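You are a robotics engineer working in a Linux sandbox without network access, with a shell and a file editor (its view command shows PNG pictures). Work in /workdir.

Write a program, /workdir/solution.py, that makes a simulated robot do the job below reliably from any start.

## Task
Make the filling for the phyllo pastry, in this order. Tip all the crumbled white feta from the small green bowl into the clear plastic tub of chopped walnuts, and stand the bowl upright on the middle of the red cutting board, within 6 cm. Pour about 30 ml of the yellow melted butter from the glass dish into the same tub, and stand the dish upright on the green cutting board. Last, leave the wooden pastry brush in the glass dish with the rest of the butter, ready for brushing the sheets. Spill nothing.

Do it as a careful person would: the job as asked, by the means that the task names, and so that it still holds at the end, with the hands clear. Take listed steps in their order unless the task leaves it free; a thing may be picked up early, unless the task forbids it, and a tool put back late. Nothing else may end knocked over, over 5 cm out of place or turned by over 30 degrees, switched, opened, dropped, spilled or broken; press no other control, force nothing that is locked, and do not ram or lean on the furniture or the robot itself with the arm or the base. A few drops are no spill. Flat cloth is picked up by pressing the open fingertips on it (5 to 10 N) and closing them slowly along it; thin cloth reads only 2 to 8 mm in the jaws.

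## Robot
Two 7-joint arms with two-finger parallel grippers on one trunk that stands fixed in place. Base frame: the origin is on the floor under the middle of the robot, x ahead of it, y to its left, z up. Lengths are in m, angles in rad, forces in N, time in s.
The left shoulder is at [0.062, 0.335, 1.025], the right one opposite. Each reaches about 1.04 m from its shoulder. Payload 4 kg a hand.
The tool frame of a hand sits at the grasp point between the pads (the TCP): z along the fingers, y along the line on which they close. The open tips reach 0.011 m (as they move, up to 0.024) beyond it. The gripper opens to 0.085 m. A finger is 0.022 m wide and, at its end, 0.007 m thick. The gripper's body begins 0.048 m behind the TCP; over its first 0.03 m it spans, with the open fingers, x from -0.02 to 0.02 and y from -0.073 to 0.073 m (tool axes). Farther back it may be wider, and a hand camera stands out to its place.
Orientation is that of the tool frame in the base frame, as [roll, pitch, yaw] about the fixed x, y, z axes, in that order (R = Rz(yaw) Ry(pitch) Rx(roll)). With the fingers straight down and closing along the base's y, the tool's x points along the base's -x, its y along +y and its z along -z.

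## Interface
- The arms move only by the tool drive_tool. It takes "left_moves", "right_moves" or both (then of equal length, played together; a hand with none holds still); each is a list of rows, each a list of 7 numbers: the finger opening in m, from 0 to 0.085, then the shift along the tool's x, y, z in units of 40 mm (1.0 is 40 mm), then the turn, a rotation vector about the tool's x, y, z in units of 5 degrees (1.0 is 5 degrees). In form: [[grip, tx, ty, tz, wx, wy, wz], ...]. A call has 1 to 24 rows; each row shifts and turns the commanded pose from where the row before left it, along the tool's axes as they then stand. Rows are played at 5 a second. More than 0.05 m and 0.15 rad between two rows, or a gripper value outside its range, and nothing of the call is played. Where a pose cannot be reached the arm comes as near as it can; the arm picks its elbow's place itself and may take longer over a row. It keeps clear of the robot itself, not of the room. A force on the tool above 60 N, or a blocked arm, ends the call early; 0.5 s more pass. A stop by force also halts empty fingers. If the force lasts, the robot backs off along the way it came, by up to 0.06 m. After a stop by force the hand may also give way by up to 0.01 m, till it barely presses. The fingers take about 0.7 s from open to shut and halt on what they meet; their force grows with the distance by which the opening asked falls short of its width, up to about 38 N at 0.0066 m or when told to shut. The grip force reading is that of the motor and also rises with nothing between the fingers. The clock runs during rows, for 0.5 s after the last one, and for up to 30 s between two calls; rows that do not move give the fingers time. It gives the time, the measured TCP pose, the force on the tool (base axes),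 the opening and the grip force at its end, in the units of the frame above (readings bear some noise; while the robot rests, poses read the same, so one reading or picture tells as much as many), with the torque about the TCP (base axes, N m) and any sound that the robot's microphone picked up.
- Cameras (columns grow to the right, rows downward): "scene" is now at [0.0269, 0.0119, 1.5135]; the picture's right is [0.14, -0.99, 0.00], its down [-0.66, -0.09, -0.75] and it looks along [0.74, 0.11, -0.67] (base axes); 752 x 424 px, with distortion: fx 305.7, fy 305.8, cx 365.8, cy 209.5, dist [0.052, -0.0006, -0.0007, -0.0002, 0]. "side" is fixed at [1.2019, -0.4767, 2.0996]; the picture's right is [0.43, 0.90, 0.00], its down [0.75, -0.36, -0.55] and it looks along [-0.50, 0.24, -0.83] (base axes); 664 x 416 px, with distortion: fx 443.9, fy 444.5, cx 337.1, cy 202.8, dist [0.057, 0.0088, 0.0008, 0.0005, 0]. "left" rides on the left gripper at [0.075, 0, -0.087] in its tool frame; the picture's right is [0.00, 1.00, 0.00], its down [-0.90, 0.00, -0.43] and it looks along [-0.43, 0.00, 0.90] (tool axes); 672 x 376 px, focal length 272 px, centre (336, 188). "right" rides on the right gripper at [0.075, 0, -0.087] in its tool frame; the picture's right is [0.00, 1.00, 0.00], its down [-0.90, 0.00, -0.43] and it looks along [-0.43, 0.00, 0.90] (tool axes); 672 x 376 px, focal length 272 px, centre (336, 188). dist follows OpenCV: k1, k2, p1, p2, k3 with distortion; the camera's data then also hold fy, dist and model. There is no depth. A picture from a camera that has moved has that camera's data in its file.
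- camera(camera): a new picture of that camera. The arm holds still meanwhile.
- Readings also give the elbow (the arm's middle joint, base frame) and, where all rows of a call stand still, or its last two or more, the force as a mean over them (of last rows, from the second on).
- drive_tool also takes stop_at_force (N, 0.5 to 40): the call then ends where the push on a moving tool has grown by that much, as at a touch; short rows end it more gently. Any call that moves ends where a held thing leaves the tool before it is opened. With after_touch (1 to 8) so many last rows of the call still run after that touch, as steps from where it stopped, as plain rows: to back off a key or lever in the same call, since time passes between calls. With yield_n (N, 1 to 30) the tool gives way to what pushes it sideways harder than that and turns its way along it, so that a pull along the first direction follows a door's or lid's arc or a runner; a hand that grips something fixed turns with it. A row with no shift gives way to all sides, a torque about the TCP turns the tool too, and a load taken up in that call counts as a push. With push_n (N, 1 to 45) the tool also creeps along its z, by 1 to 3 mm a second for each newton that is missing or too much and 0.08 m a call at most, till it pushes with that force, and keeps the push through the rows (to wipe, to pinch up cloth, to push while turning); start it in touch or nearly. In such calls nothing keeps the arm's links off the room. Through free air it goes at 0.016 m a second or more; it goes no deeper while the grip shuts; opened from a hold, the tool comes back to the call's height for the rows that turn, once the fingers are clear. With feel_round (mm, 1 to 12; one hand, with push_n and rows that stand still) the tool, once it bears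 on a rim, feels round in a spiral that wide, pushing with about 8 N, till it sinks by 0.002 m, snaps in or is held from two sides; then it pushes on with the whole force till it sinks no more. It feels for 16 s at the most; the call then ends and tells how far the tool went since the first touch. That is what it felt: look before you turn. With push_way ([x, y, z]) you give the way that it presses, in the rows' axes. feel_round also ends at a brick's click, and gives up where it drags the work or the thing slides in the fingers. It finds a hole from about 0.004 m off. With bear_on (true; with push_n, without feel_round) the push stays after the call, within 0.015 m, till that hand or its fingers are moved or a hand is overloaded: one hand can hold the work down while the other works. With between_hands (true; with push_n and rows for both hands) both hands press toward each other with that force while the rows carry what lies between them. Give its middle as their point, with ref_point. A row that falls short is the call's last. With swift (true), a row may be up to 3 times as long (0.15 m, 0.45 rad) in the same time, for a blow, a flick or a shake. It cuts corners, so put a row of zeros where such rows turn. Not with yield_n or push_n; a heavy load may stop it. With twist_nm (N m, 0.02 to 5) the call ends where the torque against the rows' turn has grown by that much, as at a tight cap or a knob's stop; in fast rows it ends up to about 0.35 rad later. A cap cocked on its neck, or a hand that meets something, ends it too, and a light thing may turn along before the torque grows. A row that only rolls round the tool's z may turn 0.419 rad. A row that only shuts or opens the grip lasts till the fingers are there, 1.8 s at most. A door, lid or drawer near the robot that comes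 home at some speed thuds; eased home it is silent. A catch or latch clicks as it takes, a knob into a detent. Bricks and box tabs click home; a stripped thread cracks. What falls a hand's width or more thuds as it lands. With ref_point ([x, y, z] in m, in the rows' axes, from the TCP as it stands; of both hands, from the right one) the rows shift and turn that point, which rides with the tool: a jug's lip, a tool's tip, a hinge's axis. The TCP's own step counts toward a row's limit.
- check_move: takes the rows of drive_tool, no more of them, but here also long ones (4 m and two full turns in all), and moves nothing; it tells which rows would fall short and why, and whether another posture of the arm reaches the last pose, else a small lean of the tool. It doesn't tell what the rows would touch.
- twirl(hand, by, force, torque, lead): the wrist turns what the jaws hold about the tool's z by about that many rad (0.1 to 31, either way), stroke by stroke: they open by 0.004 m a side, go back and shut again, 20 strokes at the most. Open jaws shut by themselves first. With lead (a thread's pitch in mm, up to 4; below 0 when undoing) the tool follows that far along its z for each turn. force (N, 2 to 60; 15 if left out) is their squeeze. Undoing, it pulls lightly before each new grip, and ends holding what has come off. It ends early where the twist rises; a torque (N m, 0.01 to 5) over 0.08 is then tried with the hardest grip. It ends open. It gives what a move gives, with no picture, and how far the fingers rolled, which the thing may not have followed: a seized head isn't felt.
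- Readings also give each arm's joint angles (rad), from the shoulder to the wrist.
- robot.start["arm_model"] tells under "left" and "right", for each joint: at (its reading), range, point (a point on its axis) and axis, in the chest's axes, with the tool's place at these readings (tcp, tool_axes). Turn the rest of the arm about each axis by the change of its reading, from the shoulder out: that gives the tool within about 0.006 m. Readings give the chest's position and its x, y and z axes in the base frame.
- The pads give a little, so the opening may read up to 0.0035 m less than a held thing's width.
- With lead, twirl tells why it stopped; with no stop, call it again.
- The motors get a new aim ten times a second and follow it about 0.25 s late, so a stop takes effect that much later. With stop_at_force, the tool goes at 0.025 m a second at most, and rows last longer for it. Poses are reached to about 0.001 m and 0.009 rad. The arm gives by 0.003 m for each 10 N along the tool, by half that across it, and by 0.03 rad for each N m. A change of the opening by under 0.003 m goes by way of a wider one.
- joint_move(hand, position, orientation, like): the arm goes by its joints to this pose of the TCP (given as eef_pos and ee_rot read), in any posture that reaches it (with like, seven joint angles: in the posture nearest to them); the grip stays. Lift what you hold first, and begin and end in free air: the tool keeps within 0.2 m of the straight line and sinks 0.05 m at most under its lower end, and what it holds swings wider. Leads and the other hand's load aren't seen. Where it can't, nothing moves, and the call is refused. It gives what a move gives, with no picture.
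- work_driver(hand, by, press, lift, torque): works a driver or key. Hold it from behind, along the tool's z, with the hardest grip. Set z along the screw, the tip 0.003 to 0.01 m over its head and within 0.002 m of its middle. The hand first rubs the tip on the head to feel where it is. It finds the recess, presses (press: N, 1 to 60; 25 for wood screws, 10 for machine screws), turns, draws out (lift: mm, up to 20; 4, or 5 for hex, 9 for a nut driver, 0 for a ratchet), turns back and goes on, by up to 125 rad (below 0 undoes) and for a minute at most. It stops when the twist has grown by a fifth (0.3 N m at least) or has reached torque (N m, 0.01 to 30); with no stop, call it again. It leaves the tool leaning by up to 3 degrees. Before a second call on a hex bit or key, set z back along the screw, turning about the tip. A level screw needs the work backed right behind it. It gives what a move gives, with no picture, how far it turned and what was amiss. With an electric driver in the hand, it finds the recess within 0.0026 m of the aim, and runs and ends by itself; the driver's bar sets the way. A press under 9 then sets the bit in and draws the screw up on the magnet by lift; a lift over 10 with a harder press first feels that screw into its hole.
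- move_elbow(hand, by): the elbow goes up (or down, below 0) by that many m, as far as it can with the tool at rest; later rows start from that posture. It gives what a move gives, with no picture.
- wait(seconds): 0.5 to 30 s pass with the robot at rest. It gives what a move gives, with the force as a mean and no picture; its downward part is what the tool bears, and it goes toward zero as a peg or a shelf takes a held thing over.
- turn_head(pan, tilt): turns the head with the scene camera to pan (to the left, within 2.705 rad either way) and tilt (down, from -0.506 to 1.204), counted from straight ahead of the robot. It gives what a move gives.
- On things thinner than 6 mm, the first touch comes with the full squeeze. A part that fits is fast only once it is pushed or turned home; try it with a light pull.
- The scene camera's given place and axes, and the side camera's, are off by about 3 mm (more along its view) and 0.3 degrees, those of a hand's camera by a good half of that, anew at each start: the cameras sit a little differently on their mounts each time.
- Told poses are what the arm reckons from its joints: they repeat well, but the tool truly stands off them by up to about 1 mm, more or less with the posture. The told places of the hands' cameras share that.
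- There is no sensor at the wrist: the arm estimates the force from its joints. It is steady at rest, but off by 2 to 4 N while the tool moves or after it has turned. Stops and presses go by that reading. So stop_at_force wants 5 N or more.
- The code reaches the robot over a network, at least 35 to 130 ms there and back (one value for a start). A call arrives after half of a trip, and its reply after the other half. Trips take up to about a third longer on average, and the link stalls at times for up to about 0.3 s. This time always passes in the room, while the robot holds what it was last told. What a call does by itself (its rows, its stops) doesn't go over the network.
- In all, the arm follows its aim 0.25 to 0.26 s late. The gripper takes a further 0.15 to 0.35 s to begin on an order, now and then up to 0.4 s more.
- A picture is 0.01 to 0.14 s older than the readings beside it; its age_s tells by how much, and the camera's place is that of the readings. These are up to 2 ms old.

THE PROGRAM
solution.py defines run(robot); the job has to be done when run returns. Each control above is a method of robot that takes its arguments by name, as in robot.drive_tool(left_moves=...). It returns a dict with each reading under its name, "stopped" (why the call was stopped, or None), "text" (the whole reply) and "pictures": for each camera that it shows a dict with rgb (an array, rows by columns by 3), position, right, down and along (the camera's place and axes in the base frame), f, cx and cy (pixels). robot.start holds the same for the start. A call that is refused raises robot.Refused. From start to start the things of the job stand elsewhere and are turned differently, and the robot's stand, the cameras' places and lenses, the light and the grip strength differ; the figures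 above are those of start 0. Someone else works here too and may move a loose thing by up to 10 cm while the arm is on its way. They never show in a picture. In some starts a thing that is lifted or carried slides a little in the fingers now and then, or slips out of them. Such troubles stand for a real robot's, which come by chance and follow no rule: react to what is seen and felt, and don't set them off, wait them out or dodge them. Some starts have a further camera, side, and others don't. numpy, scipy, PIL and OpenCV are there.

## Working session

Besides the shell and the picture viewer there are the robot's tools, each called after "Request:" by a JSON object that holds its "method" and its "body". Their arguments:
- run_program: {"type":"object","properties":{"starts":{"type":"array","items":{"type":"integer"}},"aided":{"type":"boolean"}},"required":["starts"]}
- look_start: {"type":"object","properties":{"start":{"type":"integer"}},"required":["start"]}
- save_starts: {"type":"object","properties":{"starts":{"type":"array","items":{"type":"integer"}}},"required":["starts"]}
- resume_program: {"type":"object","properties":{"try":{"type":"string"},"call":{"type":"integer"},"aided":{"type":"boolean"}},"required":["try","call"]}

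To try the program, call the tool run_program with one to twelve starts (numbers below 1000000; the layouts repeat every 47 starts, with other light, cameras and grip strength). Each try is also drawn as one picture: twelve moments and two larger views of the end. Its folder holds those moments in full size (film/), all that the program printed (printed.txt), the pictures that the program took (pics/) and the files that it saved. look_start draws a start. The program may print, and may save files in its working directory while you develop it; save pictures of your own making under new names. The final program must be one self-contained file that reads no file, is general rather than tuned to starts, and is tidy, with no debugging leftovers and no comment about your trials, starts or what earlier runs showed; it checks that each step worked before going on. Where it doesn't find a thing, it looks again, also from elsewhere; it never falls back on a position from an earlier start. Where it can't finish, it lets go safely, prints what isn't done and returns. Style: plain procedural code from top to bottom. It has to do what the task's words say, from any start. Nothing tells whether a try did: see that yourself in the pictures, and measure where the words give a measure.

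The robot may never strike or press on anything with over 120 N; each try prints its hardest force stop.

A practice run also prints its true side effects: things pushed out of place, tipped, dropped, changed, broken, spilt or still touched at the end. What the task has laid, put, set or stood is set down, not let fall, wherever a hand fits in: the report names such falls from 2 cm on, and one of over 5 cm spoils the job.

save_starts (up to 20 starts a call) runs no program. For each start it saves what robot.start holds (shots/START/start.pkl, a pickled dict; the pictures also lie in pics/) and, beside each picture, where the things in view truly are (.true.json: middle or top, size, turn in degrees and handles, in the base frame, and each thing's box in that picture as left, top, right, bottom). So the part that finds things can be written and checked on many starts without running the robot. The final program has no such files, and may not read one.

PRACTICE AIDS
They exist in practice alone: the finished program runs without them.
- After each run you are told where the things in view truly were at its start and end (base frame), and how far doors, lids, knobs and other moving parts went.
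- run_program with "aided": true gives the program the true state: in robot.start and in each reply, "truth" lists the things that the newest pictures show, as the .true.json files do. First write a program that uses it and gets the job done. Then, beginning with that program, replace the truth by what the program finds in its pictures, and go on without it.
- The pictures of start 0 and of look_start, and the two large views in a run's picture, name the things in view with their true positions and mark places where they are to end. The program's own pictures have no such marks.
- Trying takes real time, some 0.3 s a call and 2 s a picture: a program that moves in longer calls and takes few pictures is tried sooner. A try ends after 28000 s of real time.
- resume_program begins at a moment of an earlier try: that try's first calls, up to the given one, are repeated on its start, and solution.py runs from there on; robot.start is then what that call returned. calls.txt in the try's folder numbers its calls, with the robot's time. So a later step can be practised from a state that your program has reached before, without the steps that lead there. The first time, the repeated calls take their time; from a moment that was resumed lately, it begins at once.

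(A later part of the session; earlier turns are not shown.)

```bash
cd /workdir; cat src/a_head.py src/b_vision.py
```

```text
"""Makes the phyllo filling: the feta and 30 ml of butter go into the tub of walnuts.

Poses are 4 x 4 matrices in the base frame. A vessel's frame lies in the middle of its rim.
The brush's frame lies in its middle, with x toward the bristles. A "hold" is the pose of the
tool in the frame of the thing that it grips.
"""
from itertools import product
from types import SimpleNamespace

import cv2
import numpy as np
from numpy.linalg import inv, norm
from scipy import ndimage
from scipy.spatial.transform import Rotation

DEG = np.pi / 180
UP = np.array([0.0, 0.0, 1.0])

# The things of the job. An outline lists (radius, height) down a vessel, or (x, half width) along a flat thing.
COUNTER = 0.94
COUNTER_TINT = np.array([0.1, 0, -0.33])
FREE_AIR = COUNTER + 0.105
OBLONG = np.array([(-0.5, 0), (-0.5, 0.5), (0.5, 0.5), (0.5, 0)])
RED = SimpleNamespace(name="red board", material="red", outline=OBLONG * (0.405, 0.276), top=COUNTER + 0.012)
GREEN = SimpleNamespace(name="green board", material="green", outline=OBLONG * (0.400, 0.305), top=COUNTER + 0.016)
TUB = SimpleNamespace(name="tub", radius=0.061, height=0.083)
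BOWL = SimpleNamespace(
    name="bowl", radius=0.046, height=0.056, wall=0.044, lean=10 * DEG, deepest=0.019,
    outline=np.array([(0.046, 0), (0.042, -0.026), (0.026, -0.056)]),
    pitches=(42, 48, 36, 55, 30), lips=(35, 25, 45, 55, 65), lead=-0.02, dry_tilt=52 * DEG, full_tilt=132 * DEG)
DISH = SimpleNamespace(
    name="dish", radius=0.0612, height=0.054, wall=0.059, lean=15 * DEG, deepest=0.03,
    outline=np.array([(0.0625, 0), (0.053, -0.034), (0.046, -0.054)]),
    pitches=(48, 44, 55, 40, 36), lips=(25,), lead=0.01, dry_tilt=22 * DEG, full_tilt=42 * DEG)
DISH_FLOOR, DISH_FLARE = -0.047, 0.287
BRUSH = SimpleNamespace(
    name="brush", material="wood", height=0.005, tip=0.115, grip=-0.065, ferrule=0.04,
    outline=np.array([(-0.1145, 0), (-0.108, 0.007), (-0.085, 0.0117), (-0.055, 0.0115), (-0.017, 0.007),
                      (0, 0.01), (0.013, 0.0197), (0.066, 0.0197), (0.113, 0.0235), (0.114, 0)]))
BUTTER_ML = 30

# The robot. HAND_BALLS covers the hand with spheres (x, y, z, radius) in the tool frame.
OUTWARD = {"left": 1, "right": -1}
SHOULDER = {hand: np.array([0.06, 0.33 * sign, 1.025]) for hand, sign in OUTWARD.items()}
UPPER_ARM, FOREARM, HAND_LENGTH = 0.4208, 0.3143, 0.3095
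HAND_BALLS = np.array([
    (0, 0.017, 0.008, 0.011), (0, -0.017, 0.008, 0.011), (0, 0.036, -0.032, 0.015),
    (0, -0.036, -0.032, 0.015), (0, 0.045, -0.07, 0.025), (0, -0.045, -0.07, 0.025),
    (0, 0, -0.11, 0.04), (0.08, 0, -0.098, 0.032), (0.056, 0.028, -0.165, 0.027),
    (0.056, -0.028, -0.165, 0.027), (0, 0, -0.17, 0.05), (0, 0, -0.24, 0.06), (0, 0, -0.31, 0.07)])
LENS, LENS_AXIS = np.array([0.075, 0, -0.087]), np.array([-0.43, 0, 0.903])
RIM_OPENING, HANDLE_OPENING = 0.026, 0.04

# What is known at the moment; run() fills it in.
now = SimpleNamespace()


class Setback(Exception):
    """A step did not go as planned."""


# ---------------------------------------------------------------- geometry

def unit(vectors):
    return vectors / (norm(vectors, axis=-1, keepdims=True) + 1e-12)


def ramp(x, low, high):
    """0 up to low and 1 from high on, whichever of the two is larger."""
    return np.clip((x - low) / (high - low), 0, 1)


def heading(angle):
    return np.stack([np.cos(angle), np.sin(angle), np.zeros_like(angle)], -1)


def bearing(vectors):
    return np.arctan2(vectors[..., 1], vectors[..., 0])


def all_round(count):
    return np.arange(count) * 2 * np.pi / count


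def shifted(shift):
    pose = np.tile(np.eye(4), np.shape(shift)[:-1] + (1, 1))
    pose[..., :3, 3] = shift
    return pose


def turned(vector):
    vector = np.asarray(vector, float)
    pose = shifted(np.zeros_like(vector))
    pose[..., :3, :3] = Rotation.from_rotvec(vector.reshape(-1, 3)).as_matrix().reshape(vector.shape + (3,))
    return pose


def yawed(angle):
    return turned(np.multiply.outer(angle, UP))


def pitched(angle):
    return turned(np.multiply.outer(angle, [0, 1, 0]))


def raised(pose, height):
    return shifted(UP * height) @ pose


def pointing(yaw, pitch):
    """The tool's turn with the fingers along yaw, pitch below level, and the camera on top."""
    return yawed(yaw) @ pitched(np.add(pitch, np.pi / 2)) @ yawed(np.pi)


def placed(pose, points):
    return np.asarray(points) @ pose[:3, :3].T + pose[:3, 3]


def step_between(start, end):
    step = inv(start) @ end
    return step[:3, 3], Rotation.from_matrix(step[:3, :3]).as_rotvec()


def blend(start, end, share):
    shift, turn = step_between(start, end)
    return start @ shifted(shift * share) @ turned(turn * share)


def tilt_of(pose):
    return np.arccos(min(1.0, pose[2, 2]))


def where(thing):
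    return now.poses[thing.name][:3, 3]


def margin_on(board, points):
    """How far the points lie inside the board's edges."""
    local = placed(inv(now.poses[board.name]), points)
    return (board.outline.max(0) - abs(local[..., :2])).min(-1)


def standing(thing, points):
    """The points, brought to the height of the thing's frame when it rests there."""
    points = np.array(points, float)
    ground = np.full(points.shape[:-1], COUNTER)
    for board in (RED, GREEN):
        ground = np.where(margin_on(board, points) > 0, board.top, ground)
    points[..., 2] = ground + thing.height
    return points


def gap_to_brush(brush, points):
    """Level distance from the points to the brush's middle line."""
    local = placed(inv(brush), points)
    return np.hypot(np.maximum(0, abs(local[..., 0]) - BRUSH.tip), local[..., 1])


# ---------------------------------------------------------------- reading pictures

def project(picture, points):
    offset = np.asarray(points) - picture["position"]
    depth = np.maximum(offset @ picture["along"], 1e-3)
    x, y = offset @ picture["right"] / depth, offset @ picture["down"] / depth
    if "dist" in picture:
        k1, k2, p1, p2, k3 = picture["dist"]
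        r2 = np.minimum(x * x + y * y, 4)
        gain = 1 + r2 * (k1 + r2 * (k2 + r2 * k3))
        x, y = x * gain + 2 * p1 * x * y + p2 * (r2 + 2 * x * x), y * gain + 2 * p2 * x * y + p1 * (r2 + 2 * y * y)
    return np.stack([picture["cx"] + picture["f"] * x, picture["cy"] + picture.get("fy", picture["f"]) * y], -1) - 0.5


def in_view(picture, points):
    pixels = project(picture, points)
    return ((pixels > 0) & (pixels < picture["open"].shape[::-1])).all()


def sample(image, pixels):
    grid = np.clip(pixels, -9, 9999).astype(np.float32).reshape(-1, pixels.shape[-2], 2)
    parts = [cv2.remap(image, part, None, cv2.INTER_LINEAR) for part in np.array_split(grid, len(grid) // 30000 + 1)]
    return np.concatenate(parts).reshape(pixels.shape[:-1] + image.shape[2:])


def ring(radius, height=0.0, count=20):
    return radius * heading(all_round(count)) + height * UP


def blurred(image, sigma):
    return cv2.GaussianBlur(image, (0, 0), sigma)


def finger_shapes(hand):
    """Point clouds of the fingers, which hide part of the hand's view."""
    tool, half = tool_pose(hand), now.readings[hand + "_gripper_width"] / 2
    tip = 0.023 - 0.013 * (abs(half) / 0.0425) ** 2.5
    finger = [(0, 0), (0.008, 0), (0.013, -0.02), (0.013, -0.08), (0, -0.08)]
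    knuckle = [(0.002, -0.045), (0.034, -0.045), (0.052, -0.075), (0.002, -0.075)]
    return [placed(tool, [(x, side * (half + y), tip + z) for y, z in part for x in (-0.012, 0.012)])
            for part in (finger, knuckle) for side in (1, -1)]


def masked(picture, shapes):
    """The picture with the outlines of the shapes marked as hidden."""
    hidden = np.zeros(picture["open"].shape, np.uint8)
    for shape in shapes:
        cv2.fillConvexPoly(hidden, cv2.convexHull(np.round(project(picture, shape)).astype(np.int32)), 1)
    hidden = cv2.dilate(hidden, np.ones((7, 7), np.uint8), borderValue=1)
    return {**picture, "open": picture["open"] * (1 - hidden)}


def balanced(camera, image):
    """The image without the camera's colour cast, as that has shown on the dark counter so far."""
    colours = image[::4, ::4].reshape(-1, 3)
    colours = colours[(colours.min(1) > 30) & (colours.max(1) < 110)]
    tints, tint = np.log(colours / colours[:, [1]]), COUNTER_TINT
    for spread in (0.2, 0.12):
        tint = np.median([tint, *tints[norm(tints - tint, axis=1) < spread]], 0)
    now.tints.setdefault(camera, []).append(tint)
    return np.float32(image * np.exp((COUNTER_TINT - np.median(now.tints[camera], 0)) * ramp(image, 255, 200)))


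def with_materials(camera, picture):
    """The picture with maps, from 0 to 1, of how much each pixel looks like each material."""
    smooth = balanced(camera, blurred(np.float32(picture["rgb"]), 0.8))
    red, green, blue = cv2.split(smooth)
    warmth = (red - green) / (red + green + 10)
    yellow = (np.minimum(red, green) - blue) / (np.maximum(red, green) + 15)
    down, across = np.gradient(np.log(smooth.mean(2) + 20))
    xx, yy, xy = blurred(across * across, 2), blurred(down * down, 2), blurred(across * down, 2)
    grain = np.sqrt(np.maximum(0, (xx + yy) / 2 - np.hypot((xx - yy) / 2, xy)))
    return {
        **picture, "smooth": smooth, "yellow": yellow, "open": np.ones_like(red),
        "red": ramp(warmth, 0.1, 0.22) * ramp(red, 70, 100) * ramp(yellow, 0.26, 0.2),
        "green": ramp(warmth, -0.08, -0.16) * ramp(green, 50, 80),
        "olive": ramp(yellow, 0.28, 0.42) * ramp(warmth, 0.02, -0.01) * ramp(warmth, -0.2, -0.14),
        "butter": (ramp(yellow, 0.33, 0.48) * ramp(warmth, -0.04, -0.01) * ramp(warmth, 0.14, 0.1)
                   * ramp(red, 80, 120)),
        "glare": ramp(smooth.min(2), 150, 210),
        "crumbs": ramp(grain, 0.015, 0.04) * ramp(blurred(yellow, 2), 0.14, 0.22),
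        "wood": ramp(yellow, 0.19, 0.32) * ramp(warmth, 0.03, 0.07) * ramp(warmth, 0.32, 0.24) * ramp(red, 60, 100)}


def take_picture(camera):
    picture = with_materials(camera, now.robot.camera(camera=camera)["pictures"][camera])
    return masked(picture, finger_shapes(camera) if camera in SHOULDER else [])


def share_of(picture, material, poses, points):
    """For each pose: which share of these points of it shows the material. Hidden ones count for little."""
    pixels = project(picture, points @ np.swapaxes(poses[:, :3, :3], 1, 2) + poses[:, None, :3, 3])
    seen = sample(picture["open"], pixels)
    return (sample(picture[material], pixels) * seen).mean(1) / (0.25 + 0.75 * seen.mean(1))


def outline_likeness(picture, thing, poses, margin, up_to=np.inf):
    """For each pose: how much more of the flat thing's material shows a margin inside of its outline than outside."""
    marks = np.append(0, np.cumsum(norm(np.diff(thing.outline, axis=0), axis=1)))
    edge = np.column_stack([np.interp(np.arange(0, marks[-1], 2.5 * margin), marks, c) for c in thing.outline.T])
    edge = np.pad(edge[edge[:, 0] < up_to], ((0, 0), (0, 1)), constant_values=0.001)
    edge = np.vstack([edge[:0:-1] * [1, -1, 1], edge])
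    outward = margin * np.cross(UP, unit(np.gradient(edge, axis=0)))
    return (share_of(picture, thing.material, poses, edge - outward)
            - share_of(picture, thing.material, poses, edge + outward))


def likeness(picture, thing, poses):
    """For each pose: how much the picture looks like the thing standing there, from 0 to 1."""
    if thing is BRUSH:
        return outline_likeness(picture, BRUSH, poses, 0.004)
    if thing is BOWL:
        return (share_of(picture, "olive", poses, ring(0.041, -0.003))
                - share_of(picture, "olive", poses, ring(0.054, -0.003)))
    if thing is DISH:
        pool = np.vstack([ring(0.043, -0.034), ring(0.025, -0.034, 8)])
        butter = share_of(picture, "butter", poses, pool)
        return (butter + np.minimum(2 * butter, 0.7 * share_of(picture, "glare", poses, pool))
                - share_of(picture, "butter", poses, ring(0.06, -0.036)))
    heap, around = np.vstack([ring(0.038, -0.06), ring(0.018, -0.06, 8)]), ring(0.058, -0.06)
    return (share_of(picture, "crumbs", poses, heap) - 0.5 * share_of(picture, "crumbs", poses, around)
            - 2 * share_of(picture, "olive", poses, np.vstack([heap, ring(0.047, -0.06)])))


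def square(reach, step):
    line = np.arange(-reach, reach + step / 2, step)
    return np.stack(np.meshgrid(line, line, [0]), -1).reshape(-1, 3)


def best_match(picture, thing, near, reach):
    """The likeliest pose of the resting thing within reach of a point, and its likeness."""
    spots, yaws = standing(thing, near + square(reach, 0.008)), np.zeros(1)
    if thing is BRUSH:
        wooden = share_of(picture, "wood", shifted(spots), ring(0.004, 0, 3))
        spots, yaws = spots[np.argsort(-wooden)[:400]], all_round(60)
    poses = (shifted(spots)[:, None] @ yawed(yaws)).reshape(-1, 4, 4)
    best = poses[likeness(picture, thing, poses).argmax()]
    shifts, turns = square(0.012, 0.0015), np.zeros(1)
    if thing is BRUSH:
        shifts, turns = shifts * [1.7, 0.6, 0], np.arange(-6, 7) * DEG
    poses = (best @ shifted(shifts)[:, None] @ yawed(turns)).reshape(-1, 4, 4)
    scores = outline_likeness(picture, BRUSH, poses, 0.002) if thing is BRUSH else likeness(picture, thing, poses)
    scores = scores.reshape(len(shifts), len(turns))
    weights = np.exp((scores - scores.max()) / 0.02)
    weights /= weights.sum()
    best = best @ shifted(weights.sum(1) @ shifts) @ yawed(weights.sum(0) @ turns)
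    return best, likeness(picture, thing, best[None])[0]


def rim_evidence(picture, vessel, pixels, normals, widths):
    """How much the picture looks like the vessel's rim at each of the pixels.

    The bowl's rim is the edge of its green; a clear vessel's is a band unlike both of its sides.
    """
    shades = np.log(picture["smooth"] + 20) @ np.float32([[1 / 3, -2.5, -0.8], [1 / 3, 2.5, -0.8], [1 / 3, 0, 1.6]])
    along = (normals[:, ::-1] * [1, -1])[:, None]
    offsets = ([0 * widths - 1.5, 0 * widths + 1.5] if vessel is BOWL
               else [-0.2 * widths, -0.5 * widths - 1.2, 0.2 * widths, 0.5 * widths + 1.2])
    seen = [np.median([sample(shades, pixels + (normals * offset[:, None])[:, None] + step * along)
                       for step in (-2, 0, 2)], 0) for offset in offsets]
    if vessel is BOWL:
        green = [sample(picture["olive"], pixels + step * normals[:, None]) for step in (-2.5, 2.5)]
        contrast = norm(seen[0] - seen[1], axis=-1)
        return contrast / (contrast + 0.3) * (0.3 + 0.7 * green[0]) * (1 - 0.6 * green[1])
    inner, outer = seen[0] - seen[1], seen[2] - seen[3]
    contrast = (np.minimum(norm(inner, axis=-1), norm(outer, axis=-1))
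                * np.clip((unit(inner) * unit(outer)).sum(-1), 0, 1))
    return contrast / (contrast + 0.12) * (1 - 0.7 * sample(picture["butter"], pixels))


def nudged(vessel, pose, change):
    """The pose shifted along its axes and tilted about the place on the rim where the fingers would be."""
    pivot = shifted([-vessel.radius, 0, 0])
    return pose @ pivot @ shifted(change[:3]) @ turned([change[3], change[4], 0]) @ inv(pivot)


def dish_radius(height):
    return DISH.wall + DISH_FLARE * height


def outlines(vessel, pose, level):
    """The vessel's rim and the line where butter meets its wall, if that has a level on its axis."""
    spokes = ring(1, 0, 120)
    lines = [vessel.radius * spokes]
    if level:
        rises = spokes @ pose[2, :3, None]
        heights = (level * pose[2, 2] - DISH.wall * rises) / (pose[2, 2] + DISH_FLARE * rises)
        lines.append(dish_radius(heights) * spokes + heights * UP)
    return placed(pose, lines)


def butter_evidence(picture, pixels, normals):
    """How much the picture looks like the edge of the butter at each of the pixels."""
    outward = normals[:, None]
    drop = sample(picture["smooth"], pixels - 1.5 * outward) - sample(picture["smooth"], pixels + 1.5 * outward)
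    edge = np.maximum(0, np.minimum(drop[..., 1], drop[..., 1] - drop[..., 2]))
    return edge / (0.5 * edge + 60) * sample(picture["butter"], pixels - 4 * outward)


def fit_rim(picture, vessel, pose, doubt, level=0.0):
    """Fits the vessel's pose to its rim in the picture, and with it the butter's level if one is given.

    The doubt is how far the given pose may be off in x, y, z and in its two tilts.
    A level of 0 stands for none, also in the result if the butter's edge does not show.
    """
    doubt, chance = np.append(doubt, 0.004 * bool(level)), np.random.default_rng(0)
    for shrink in (1, 0.3):
        pixels = project(picture, outlines(vessel, pose, level))
        normals = unit(np.roll(pixels, -1, 1) - np.roll(pixels, 1, 1))[..., ::-1] * [-1, 1]
        moved = project(picture, [outlines(vessel, nudged(vessel, pose, nudge), level and level + nudge[5])
                                  for nudge in 1e-4 * np.eye(6)])
        slopes = np.moveaxis(((moved - pixels) * normals).sum(-1), 0, -1) / 1e-4
        widths, slopes = 0.005 * norm(slopes[0, :, :3], axis=1), np.vstack(slopes) * doubt * shrink
        seen = sample(picture["open"], pixels).ravel() > 0.99
        if seen.mean() < 0.2:
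            return SimpleNamespace(pose=pose, level=0.0, strength=0.0)
        span = int(np.clip(2.5 * np.median(norm(slopes[seen], axis=1)) + 4, 6, 60))
        offsets, each = np.arange(-span, span + 0.1, 0.5), np.arange(len(slopes))
        across = pixels[:, :, None] + normals[:, :, None] * offsets[:, None]
        seen = np.vstack(sample(picture["open"], across) > 0.99)
        evidence = [rim_evidence(picture, vessel, across[0], normals[0], widths)]
        evidence = np.vstack(evidence + [butter_evidence(picture, line, normals[1]) for line in across[1:]]) * seen
        changes = np.zeros((1, 6))
        for scatter, blur in ((1, 4), (0.4, 3), (0.15, 2), (0.06, 1.5)):
            changes = np.vstack([changes, chance.choice(changes, 2000) + scatter * chance.standard_normal((2000, 6))])
            hits = np.clip(np.round(2 * (changes @ slopes.T + span)).astype(int), 0, len(offsets) - 1)
            scores = ndimage.gaussian_filter1d(np.where(seen, evidence, 0.15), blur, axis=1)[each, hits].mean(1)
            changes = changes[np.argsort(0.003 * shrink * (changes ** 2).sum(1) - scores)[:25]]
        change = changes[0]
        for _ in range(8):
            expected = slopes @ change
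            pull = evidence ** 2 * np.exp(-0.5 * ((offsets - expected[:, None]) / 2.5) ** 2)
            misses = (pull * offsets).sum(1) / (pull.sum(1) + 1e-9) - expected
            hits = np.clip(np.round(2 * (expected + span)).astype(int), 0, len(offsets) - 1)
            weighted = slopes.T * np.sqrt(pull.sum(1)) / (1 + misses ** 2)
            change = change + np.linalg.solve(weighted @ slopes + 0.01 * np.eye(6), weighted @ misses)
        change = change * doubt * shrink
        pose, level = nudged(vessel, pose, change), level + change[5]
    found = evidence[each, hits].reshape(len(pixels), -1)
    return SimpleNamespace(pose=pose, level=level * (found[1:].sum() > 4),
                           strength=found.sum() / max(30, seen[each, hits].sum()))


def recognise(picture, thing, near, reach):
    """Notes where the resting thing is, if the picture shows it beyond doubt. Tells whether it does."""
    pose, score = best_match(picture, thing, near, reach)
    sure = score > 0.42
    if thing is not BRUSH:
        fit = fit_rim(picture, thing, pose, (0.005, 0.005, 0.003, 0, 0))
        pose = shifted(picture["along"] * (pose[2, 3] - fit.pose[2, 3]) / picture["along"][2]) @ fit.pose
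        sure = score > 0.55 and fit.strength > 0.22 and in_view(picture, pose[:3, 3])
    if sure:
        now.poses[thing.name] = pose
    return sure


def glimpse(picture, thing, near, reach):
    """Notes roughly where the thing is, if the picture shows it from afar. Tells whether it does."""
    pose, score = best_match(picture, thing, near, reach)
    if score > 0.3:
        now.poses[thing.name] = pose
    return score > 0.3


def recognise_board(picture, board):
    """Notes the board's pose, with x along its length, if the picture shows most of its outline."""
    poses = shifted(square(1.0, 0.02) + [0.4, 0, board.top])
    best = poses[share_of(picture, board.material, poses, np.vstack([ring(0.12), ring(0.16)])).argmax()]
    for step, turns in ((0.02, np.arange(0, 180, 6)), (0.008, np.arange(-8, 9, 2)), (0.004, np.arange(-3, 4))):
        poses = (best @ shifted(square(6 * step, 0.75 * step))[:, None] @ yawed(turns * DEG)).reshape(-1, 4, 4)
        best = poses[outline_likeness(picture, board, poses, step).argmax()]
    if outline_likeness(picture, board, best[None], 0.015)[0] > 0.5 and in_view(picture, placed(best, ring(0.19))):
        now.poses[board.name] = best


def butter_below(level, tilt=0.0):
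    """The millilitres in the tilted dish when the butter stands at a level above the middle of its rim."""
    heights, step = np.linspace(DISH_FLOOR, 0, 470, retstep=True)
    radii = dish_radius(heights)
    cut = np.clip((np.cos(tilt) * heights - level) / max(np.sin(tilt), 0.01) / radii, -1, 1)
    return 1e6 * step * (radii ** 2 * (np.arccos(cut) - cut * np.sqrt(1 - cut ** 2))).sum()


def crumb_in(picture, bowl):
    """Whether a crumb-sized spot on the bowl's floor is darker than what is round it, or paler than a glint."""
    floor = square(0.02, 0.001)
    floor = placed(bowl, floor[norm(floor, axis=1) < 0.02] - 0.047 * UP)
    paleness = np.log(picture["smooth"] + 30) @ np.float32([0.5, 0, 0.5])
    middles, around = [project(picture, floor[:, None] + ring(radius)) for radius in (0.002, 0.0065)]
    rises = sample(paleness, middles).mean(1, keepdims=True) - sample(paleness, around)
    paler, darker = np.percentile([rises, -rises] * sample(picture["open"], around), 20, axis=2).max(1)
    return paler > 0.4 or darker > 0.1
```

```bash
cd /workdir; cat src/c_motion.py
```

```text
# ---------------------------------------------------------------- moving the arms

def tool_pose(hand):
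    turn = Rotation.from_euler("xyz", now.readings[hand + "_ee_rot"]).as_rotvec()
    return shifted(now.readings[hand + "_eef_pos"]) @ turned(turn)


def wrist_of(hand, poses):
    """Where the wrist is, seen from the shoulder."""
    return poses[..., :3, 3] - HAND_LENGTH * poses[..., :3, 2] - SHOULDER[hand]


def balls_of(poses):
    return HAND_BALLS[:, :3] @ np.swapaxes(poses[..., :3, :3], -1, -2) + poses[..., None, :3, 3]


def other_vessels(thing):
    return [v for v in (TUB, BOWL, DISH) if v is not thing and v.name in now.poses]


def effort(hand, poses, thing=None):
    """How near each tool pose comes to the arm's limits or to anything but the thing in hand.

    It is infinite where the pose will not do.
    """
    wrist = wrist_of(hand, poses)
    span, out = norm(wrist, axis=-1), norm(wrist[..., :2], axis=-1)
    at_wrist = np.arccos(np.clip((span ** 2 + FOREARM ** 2 - UPPER_ARM ** 2) / (2 * span * FOREARM), -1, 1))
    joint = inv(pointing(bearing(wrist), at_wrist - np.arctan2(wrist[..., 2], out))) @ poses
    bend = np.arccos(np.clip(joint[..., 2, 2], -1, 1))
    roll = np.arctan2(joint[..., 1, 0] - joint[..., 0, 1], joint[..., 0, 0] + joint[..., 1, 1])
    balls = balls_of(poses)
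    gaps = np.minimum(balls[..., 2] - COUNTER + 0.002, balls[..., 0] - 0.04)
    for vessel in other_vessels(thing):
        offset = balls - where(vessel)
        beside = np.maximum(0, norm(offset[..., :2], axis=-1) - vessel.radius)
        gaps = np.minimum(gaps, np.hypot(beside, np.maximum(0, offset[..., 2])) - 0.008)
    loads = np.array([
        ramp(span, 0.69, 0.728), ramp(span, 0.40, 0.29), ramp(out, 0.24, 0.10), ramp(bend, 1.2, 1.97),
        ramp(abs(roll), 1.5, 2.9), ramp((gaps - HAND_BALLS[:, 3]).min(-1), 0.02, 0)])
    return np.where(loads.max(0) < 1, (loads ** 2).sum(0), np.inf)


def cheapest(costs, count):
    """Indices of the lowest finite costs, lowest first."""
    order = np.argsort(costs, axis=None)[:count]
    return [np.unravel_index(i, costs.shape) for i in order if np.isfinite(costs.flat[i])]


def rows_along(poses, opening):
    steps = [step_between(start, end) for start, end in zip(poses, poses[1:])]
    return [[opening, *(shift / 0.04).tolist(), *(turn / (5 * DEG)).tolist()] for shift, turn in steps]


def in_reach(hand, way):
    rows = rows_along([tool_pose(hand), *way], now.opening[hand])
    return "every row is in reach" in now.robot.check_move(**{hand + "_moves": rows})["text"]


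def drive(hand, way, speed, spin, **options):
    """Leads the tool through the poses, easing in and out. Gives why it stopped early, if it did."""
    way = [tool_pose(hand), *way]
    steps = [step_between(start, end) for start, end in zip(way, way[1:])]
    marks = np.cumsum([0] + [5 * max(norm(shift) / speed, norm(turn) / spin, 1e-6) for shift, turn in steps])
    calls = int(np.ceil(marks[-1] / 21))
    count = int(np.ceil(marks[-1] / calls + 3))
    pace = np.minimum(4, np.minimum(np.arange(count) + 1, count - np.arange(count)))
    for call in range(calls):
        poses = [tool_pose(hand)]
        for at in np.interp((call + np.cumsum(pace) / pace.sum()) / calls, marks / marks[-1], range(len(way))):
            leg = min(int(at), len(way) - 2)
            poses.append(blend(way[leg], way[leg + 1], at - leg))
        now.readings = now.robot.drive_tool(**{hand + "_moves": rows_along(poses, now.opening[hand])}, **options)
        if now.readings["stopped"]:
            break
    return now.readings["stopped"]


def move(hand, way, speed=0.24, spin=0.72):
    """Like drive, but the tool has to come to rest at the end of the way, and with what it held."""
    stopped = drive(hand, way, speed, spin)
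    if not stopped and norm(step_between(way[-1], tool_pose(hand))[0]) > 0.003:
        now.readings = now.robot.wait(seconds=1)
    if now.held and (now.readings[hand + "_gripper_width"] < 0.002 or "left the tool" in (stopped or "")):
        lost, now.held = now.held, None
        raise Setback(f"the {lost.name} slipped out of the fingers")
    shift, turn = step_between(way[-1], tool_pose(hand))
    if stopped or norm(shift) > 0.012 or norm(turn) > 4 * DEG:
        raise Setback(stopped or f"the {hand} hand fell short")


def set_fingers(hand, opening):
    now.opening[hand] = opening
    now.readings = now.robot.drive_tool(**{hand + "_moves": [[opening, 0, 0, 0, 0, 0, 0]]})
    return now.readings[hand + "_gripper_width"]


def aloft(hand, pose, thing=None, hold=None):
    """The pose, raised till hand and load are in free air, and drawn in as far as the reach demands."""
    lowest = (balls_of(pose)[:, 2] - HAND_BALLS[:, 3]).min()
    if thing is BRUSH:
        lowest = min(lowest, placed(pose @ inv(hold), [BRUSH.tip, 0, -0.03])[2])
    elif thing:
        lowest = min(lowest, (pose @ inv(hold))[2, 3] - thing.height)
    rise = max(0, FREE_AIR - lowest)
    wrist = wrist_of(hand, pose)
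    farthest = np.sqrt(max(0.01, max(norm(wrist) - 0.1 * rise, 0.69) ** 2 - (wrist[2] + rise) ** 2))
    return shifted(UP * rise - heading(bearing(wrist)) * max(0, norm(wrist[:2]) - farthest)) @ pose


def route(hand, start, goal, thing=None, hold=None):
    """Up into free air, round the shoulder, and down to the goal."""
    ends = [aloft(hand, pose, thing, hold) for pose in (start, goal)]
    angles = [bearing(wrist_of(hand, pose)) for pose in ends]
    shoulder, wrist = shifted(SHOULDER[hand]), shifted([0, 0, HAND_LENGTH])
    first, last = [inv(shoulder @ yawed(angle)) @ pose @ inv(wrist) for angle, pose in zip(angles, ends)]
    sweep = [shoulder @ yawed(np.interp(share, (0, 1), angles)) @ blend(first, last, share) @ wrist
             for share in np.linspace(0, 1, 5)]
    return [aloft(hand, pose, thing, hold) for pose in sweep] + [goal]


def route_to(hand, goal):
    return route(hand, tool_pose(hand), goal, now.held, now.hold)


def swing(hand, goal):
    """Takes the empty hand to a pose high in the air by the joints, which also unwinds the arm."""
    start = tool_pose(hand)
    if start[2, 3] < FREE_AIR + 0.14:
        high = aloft(hand, start)
        drive(hand, [high, raised(high, FREE_AIR + 0.16 - high[2, 3])], 0.24, 0.72)
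    now.readings = now.robot.joint_move(
        hand=hand, position=goal[:3, 3].tolist(),
        orientation=Rotation.from_matrix(goal[:3, :3]).as_euler("xyz").tolist(),
        like=[-float(bearing(wrist_of(hand, goal))), 0.3, 0, 1.2, 0, 1.3, 0])
    if now.readings["stopped"]:
        raise Setback(now.readings["stopped"])


def park(hand, unwind=False):
    """Takes the empty hand up and aside, out of the other's way and out of the head's view."""
    rest = shifted([0.36, 0.66 * OUTWARD[hand], 1.25]) @ pointing(0.83 * OUTWARD[hand], 65 * DEG)
    way = route_to(hand, rest)
    if unwind or not in_reach(hand, way):
        swing(hand, rest)
    else:
        move(hand, way)
    now.out.discard(hand)


def travel(hand, goal):
    """Takes the empty hand to the goal, once the other is parked."""
    for other in now.out - {hand}:
        park(other)
    if not in_reach(hand, route_to(hand, goal)):
        park(hand, unwind=True)
    now.out.add(hand)
    move(hand, route_to(hand, goal))
```

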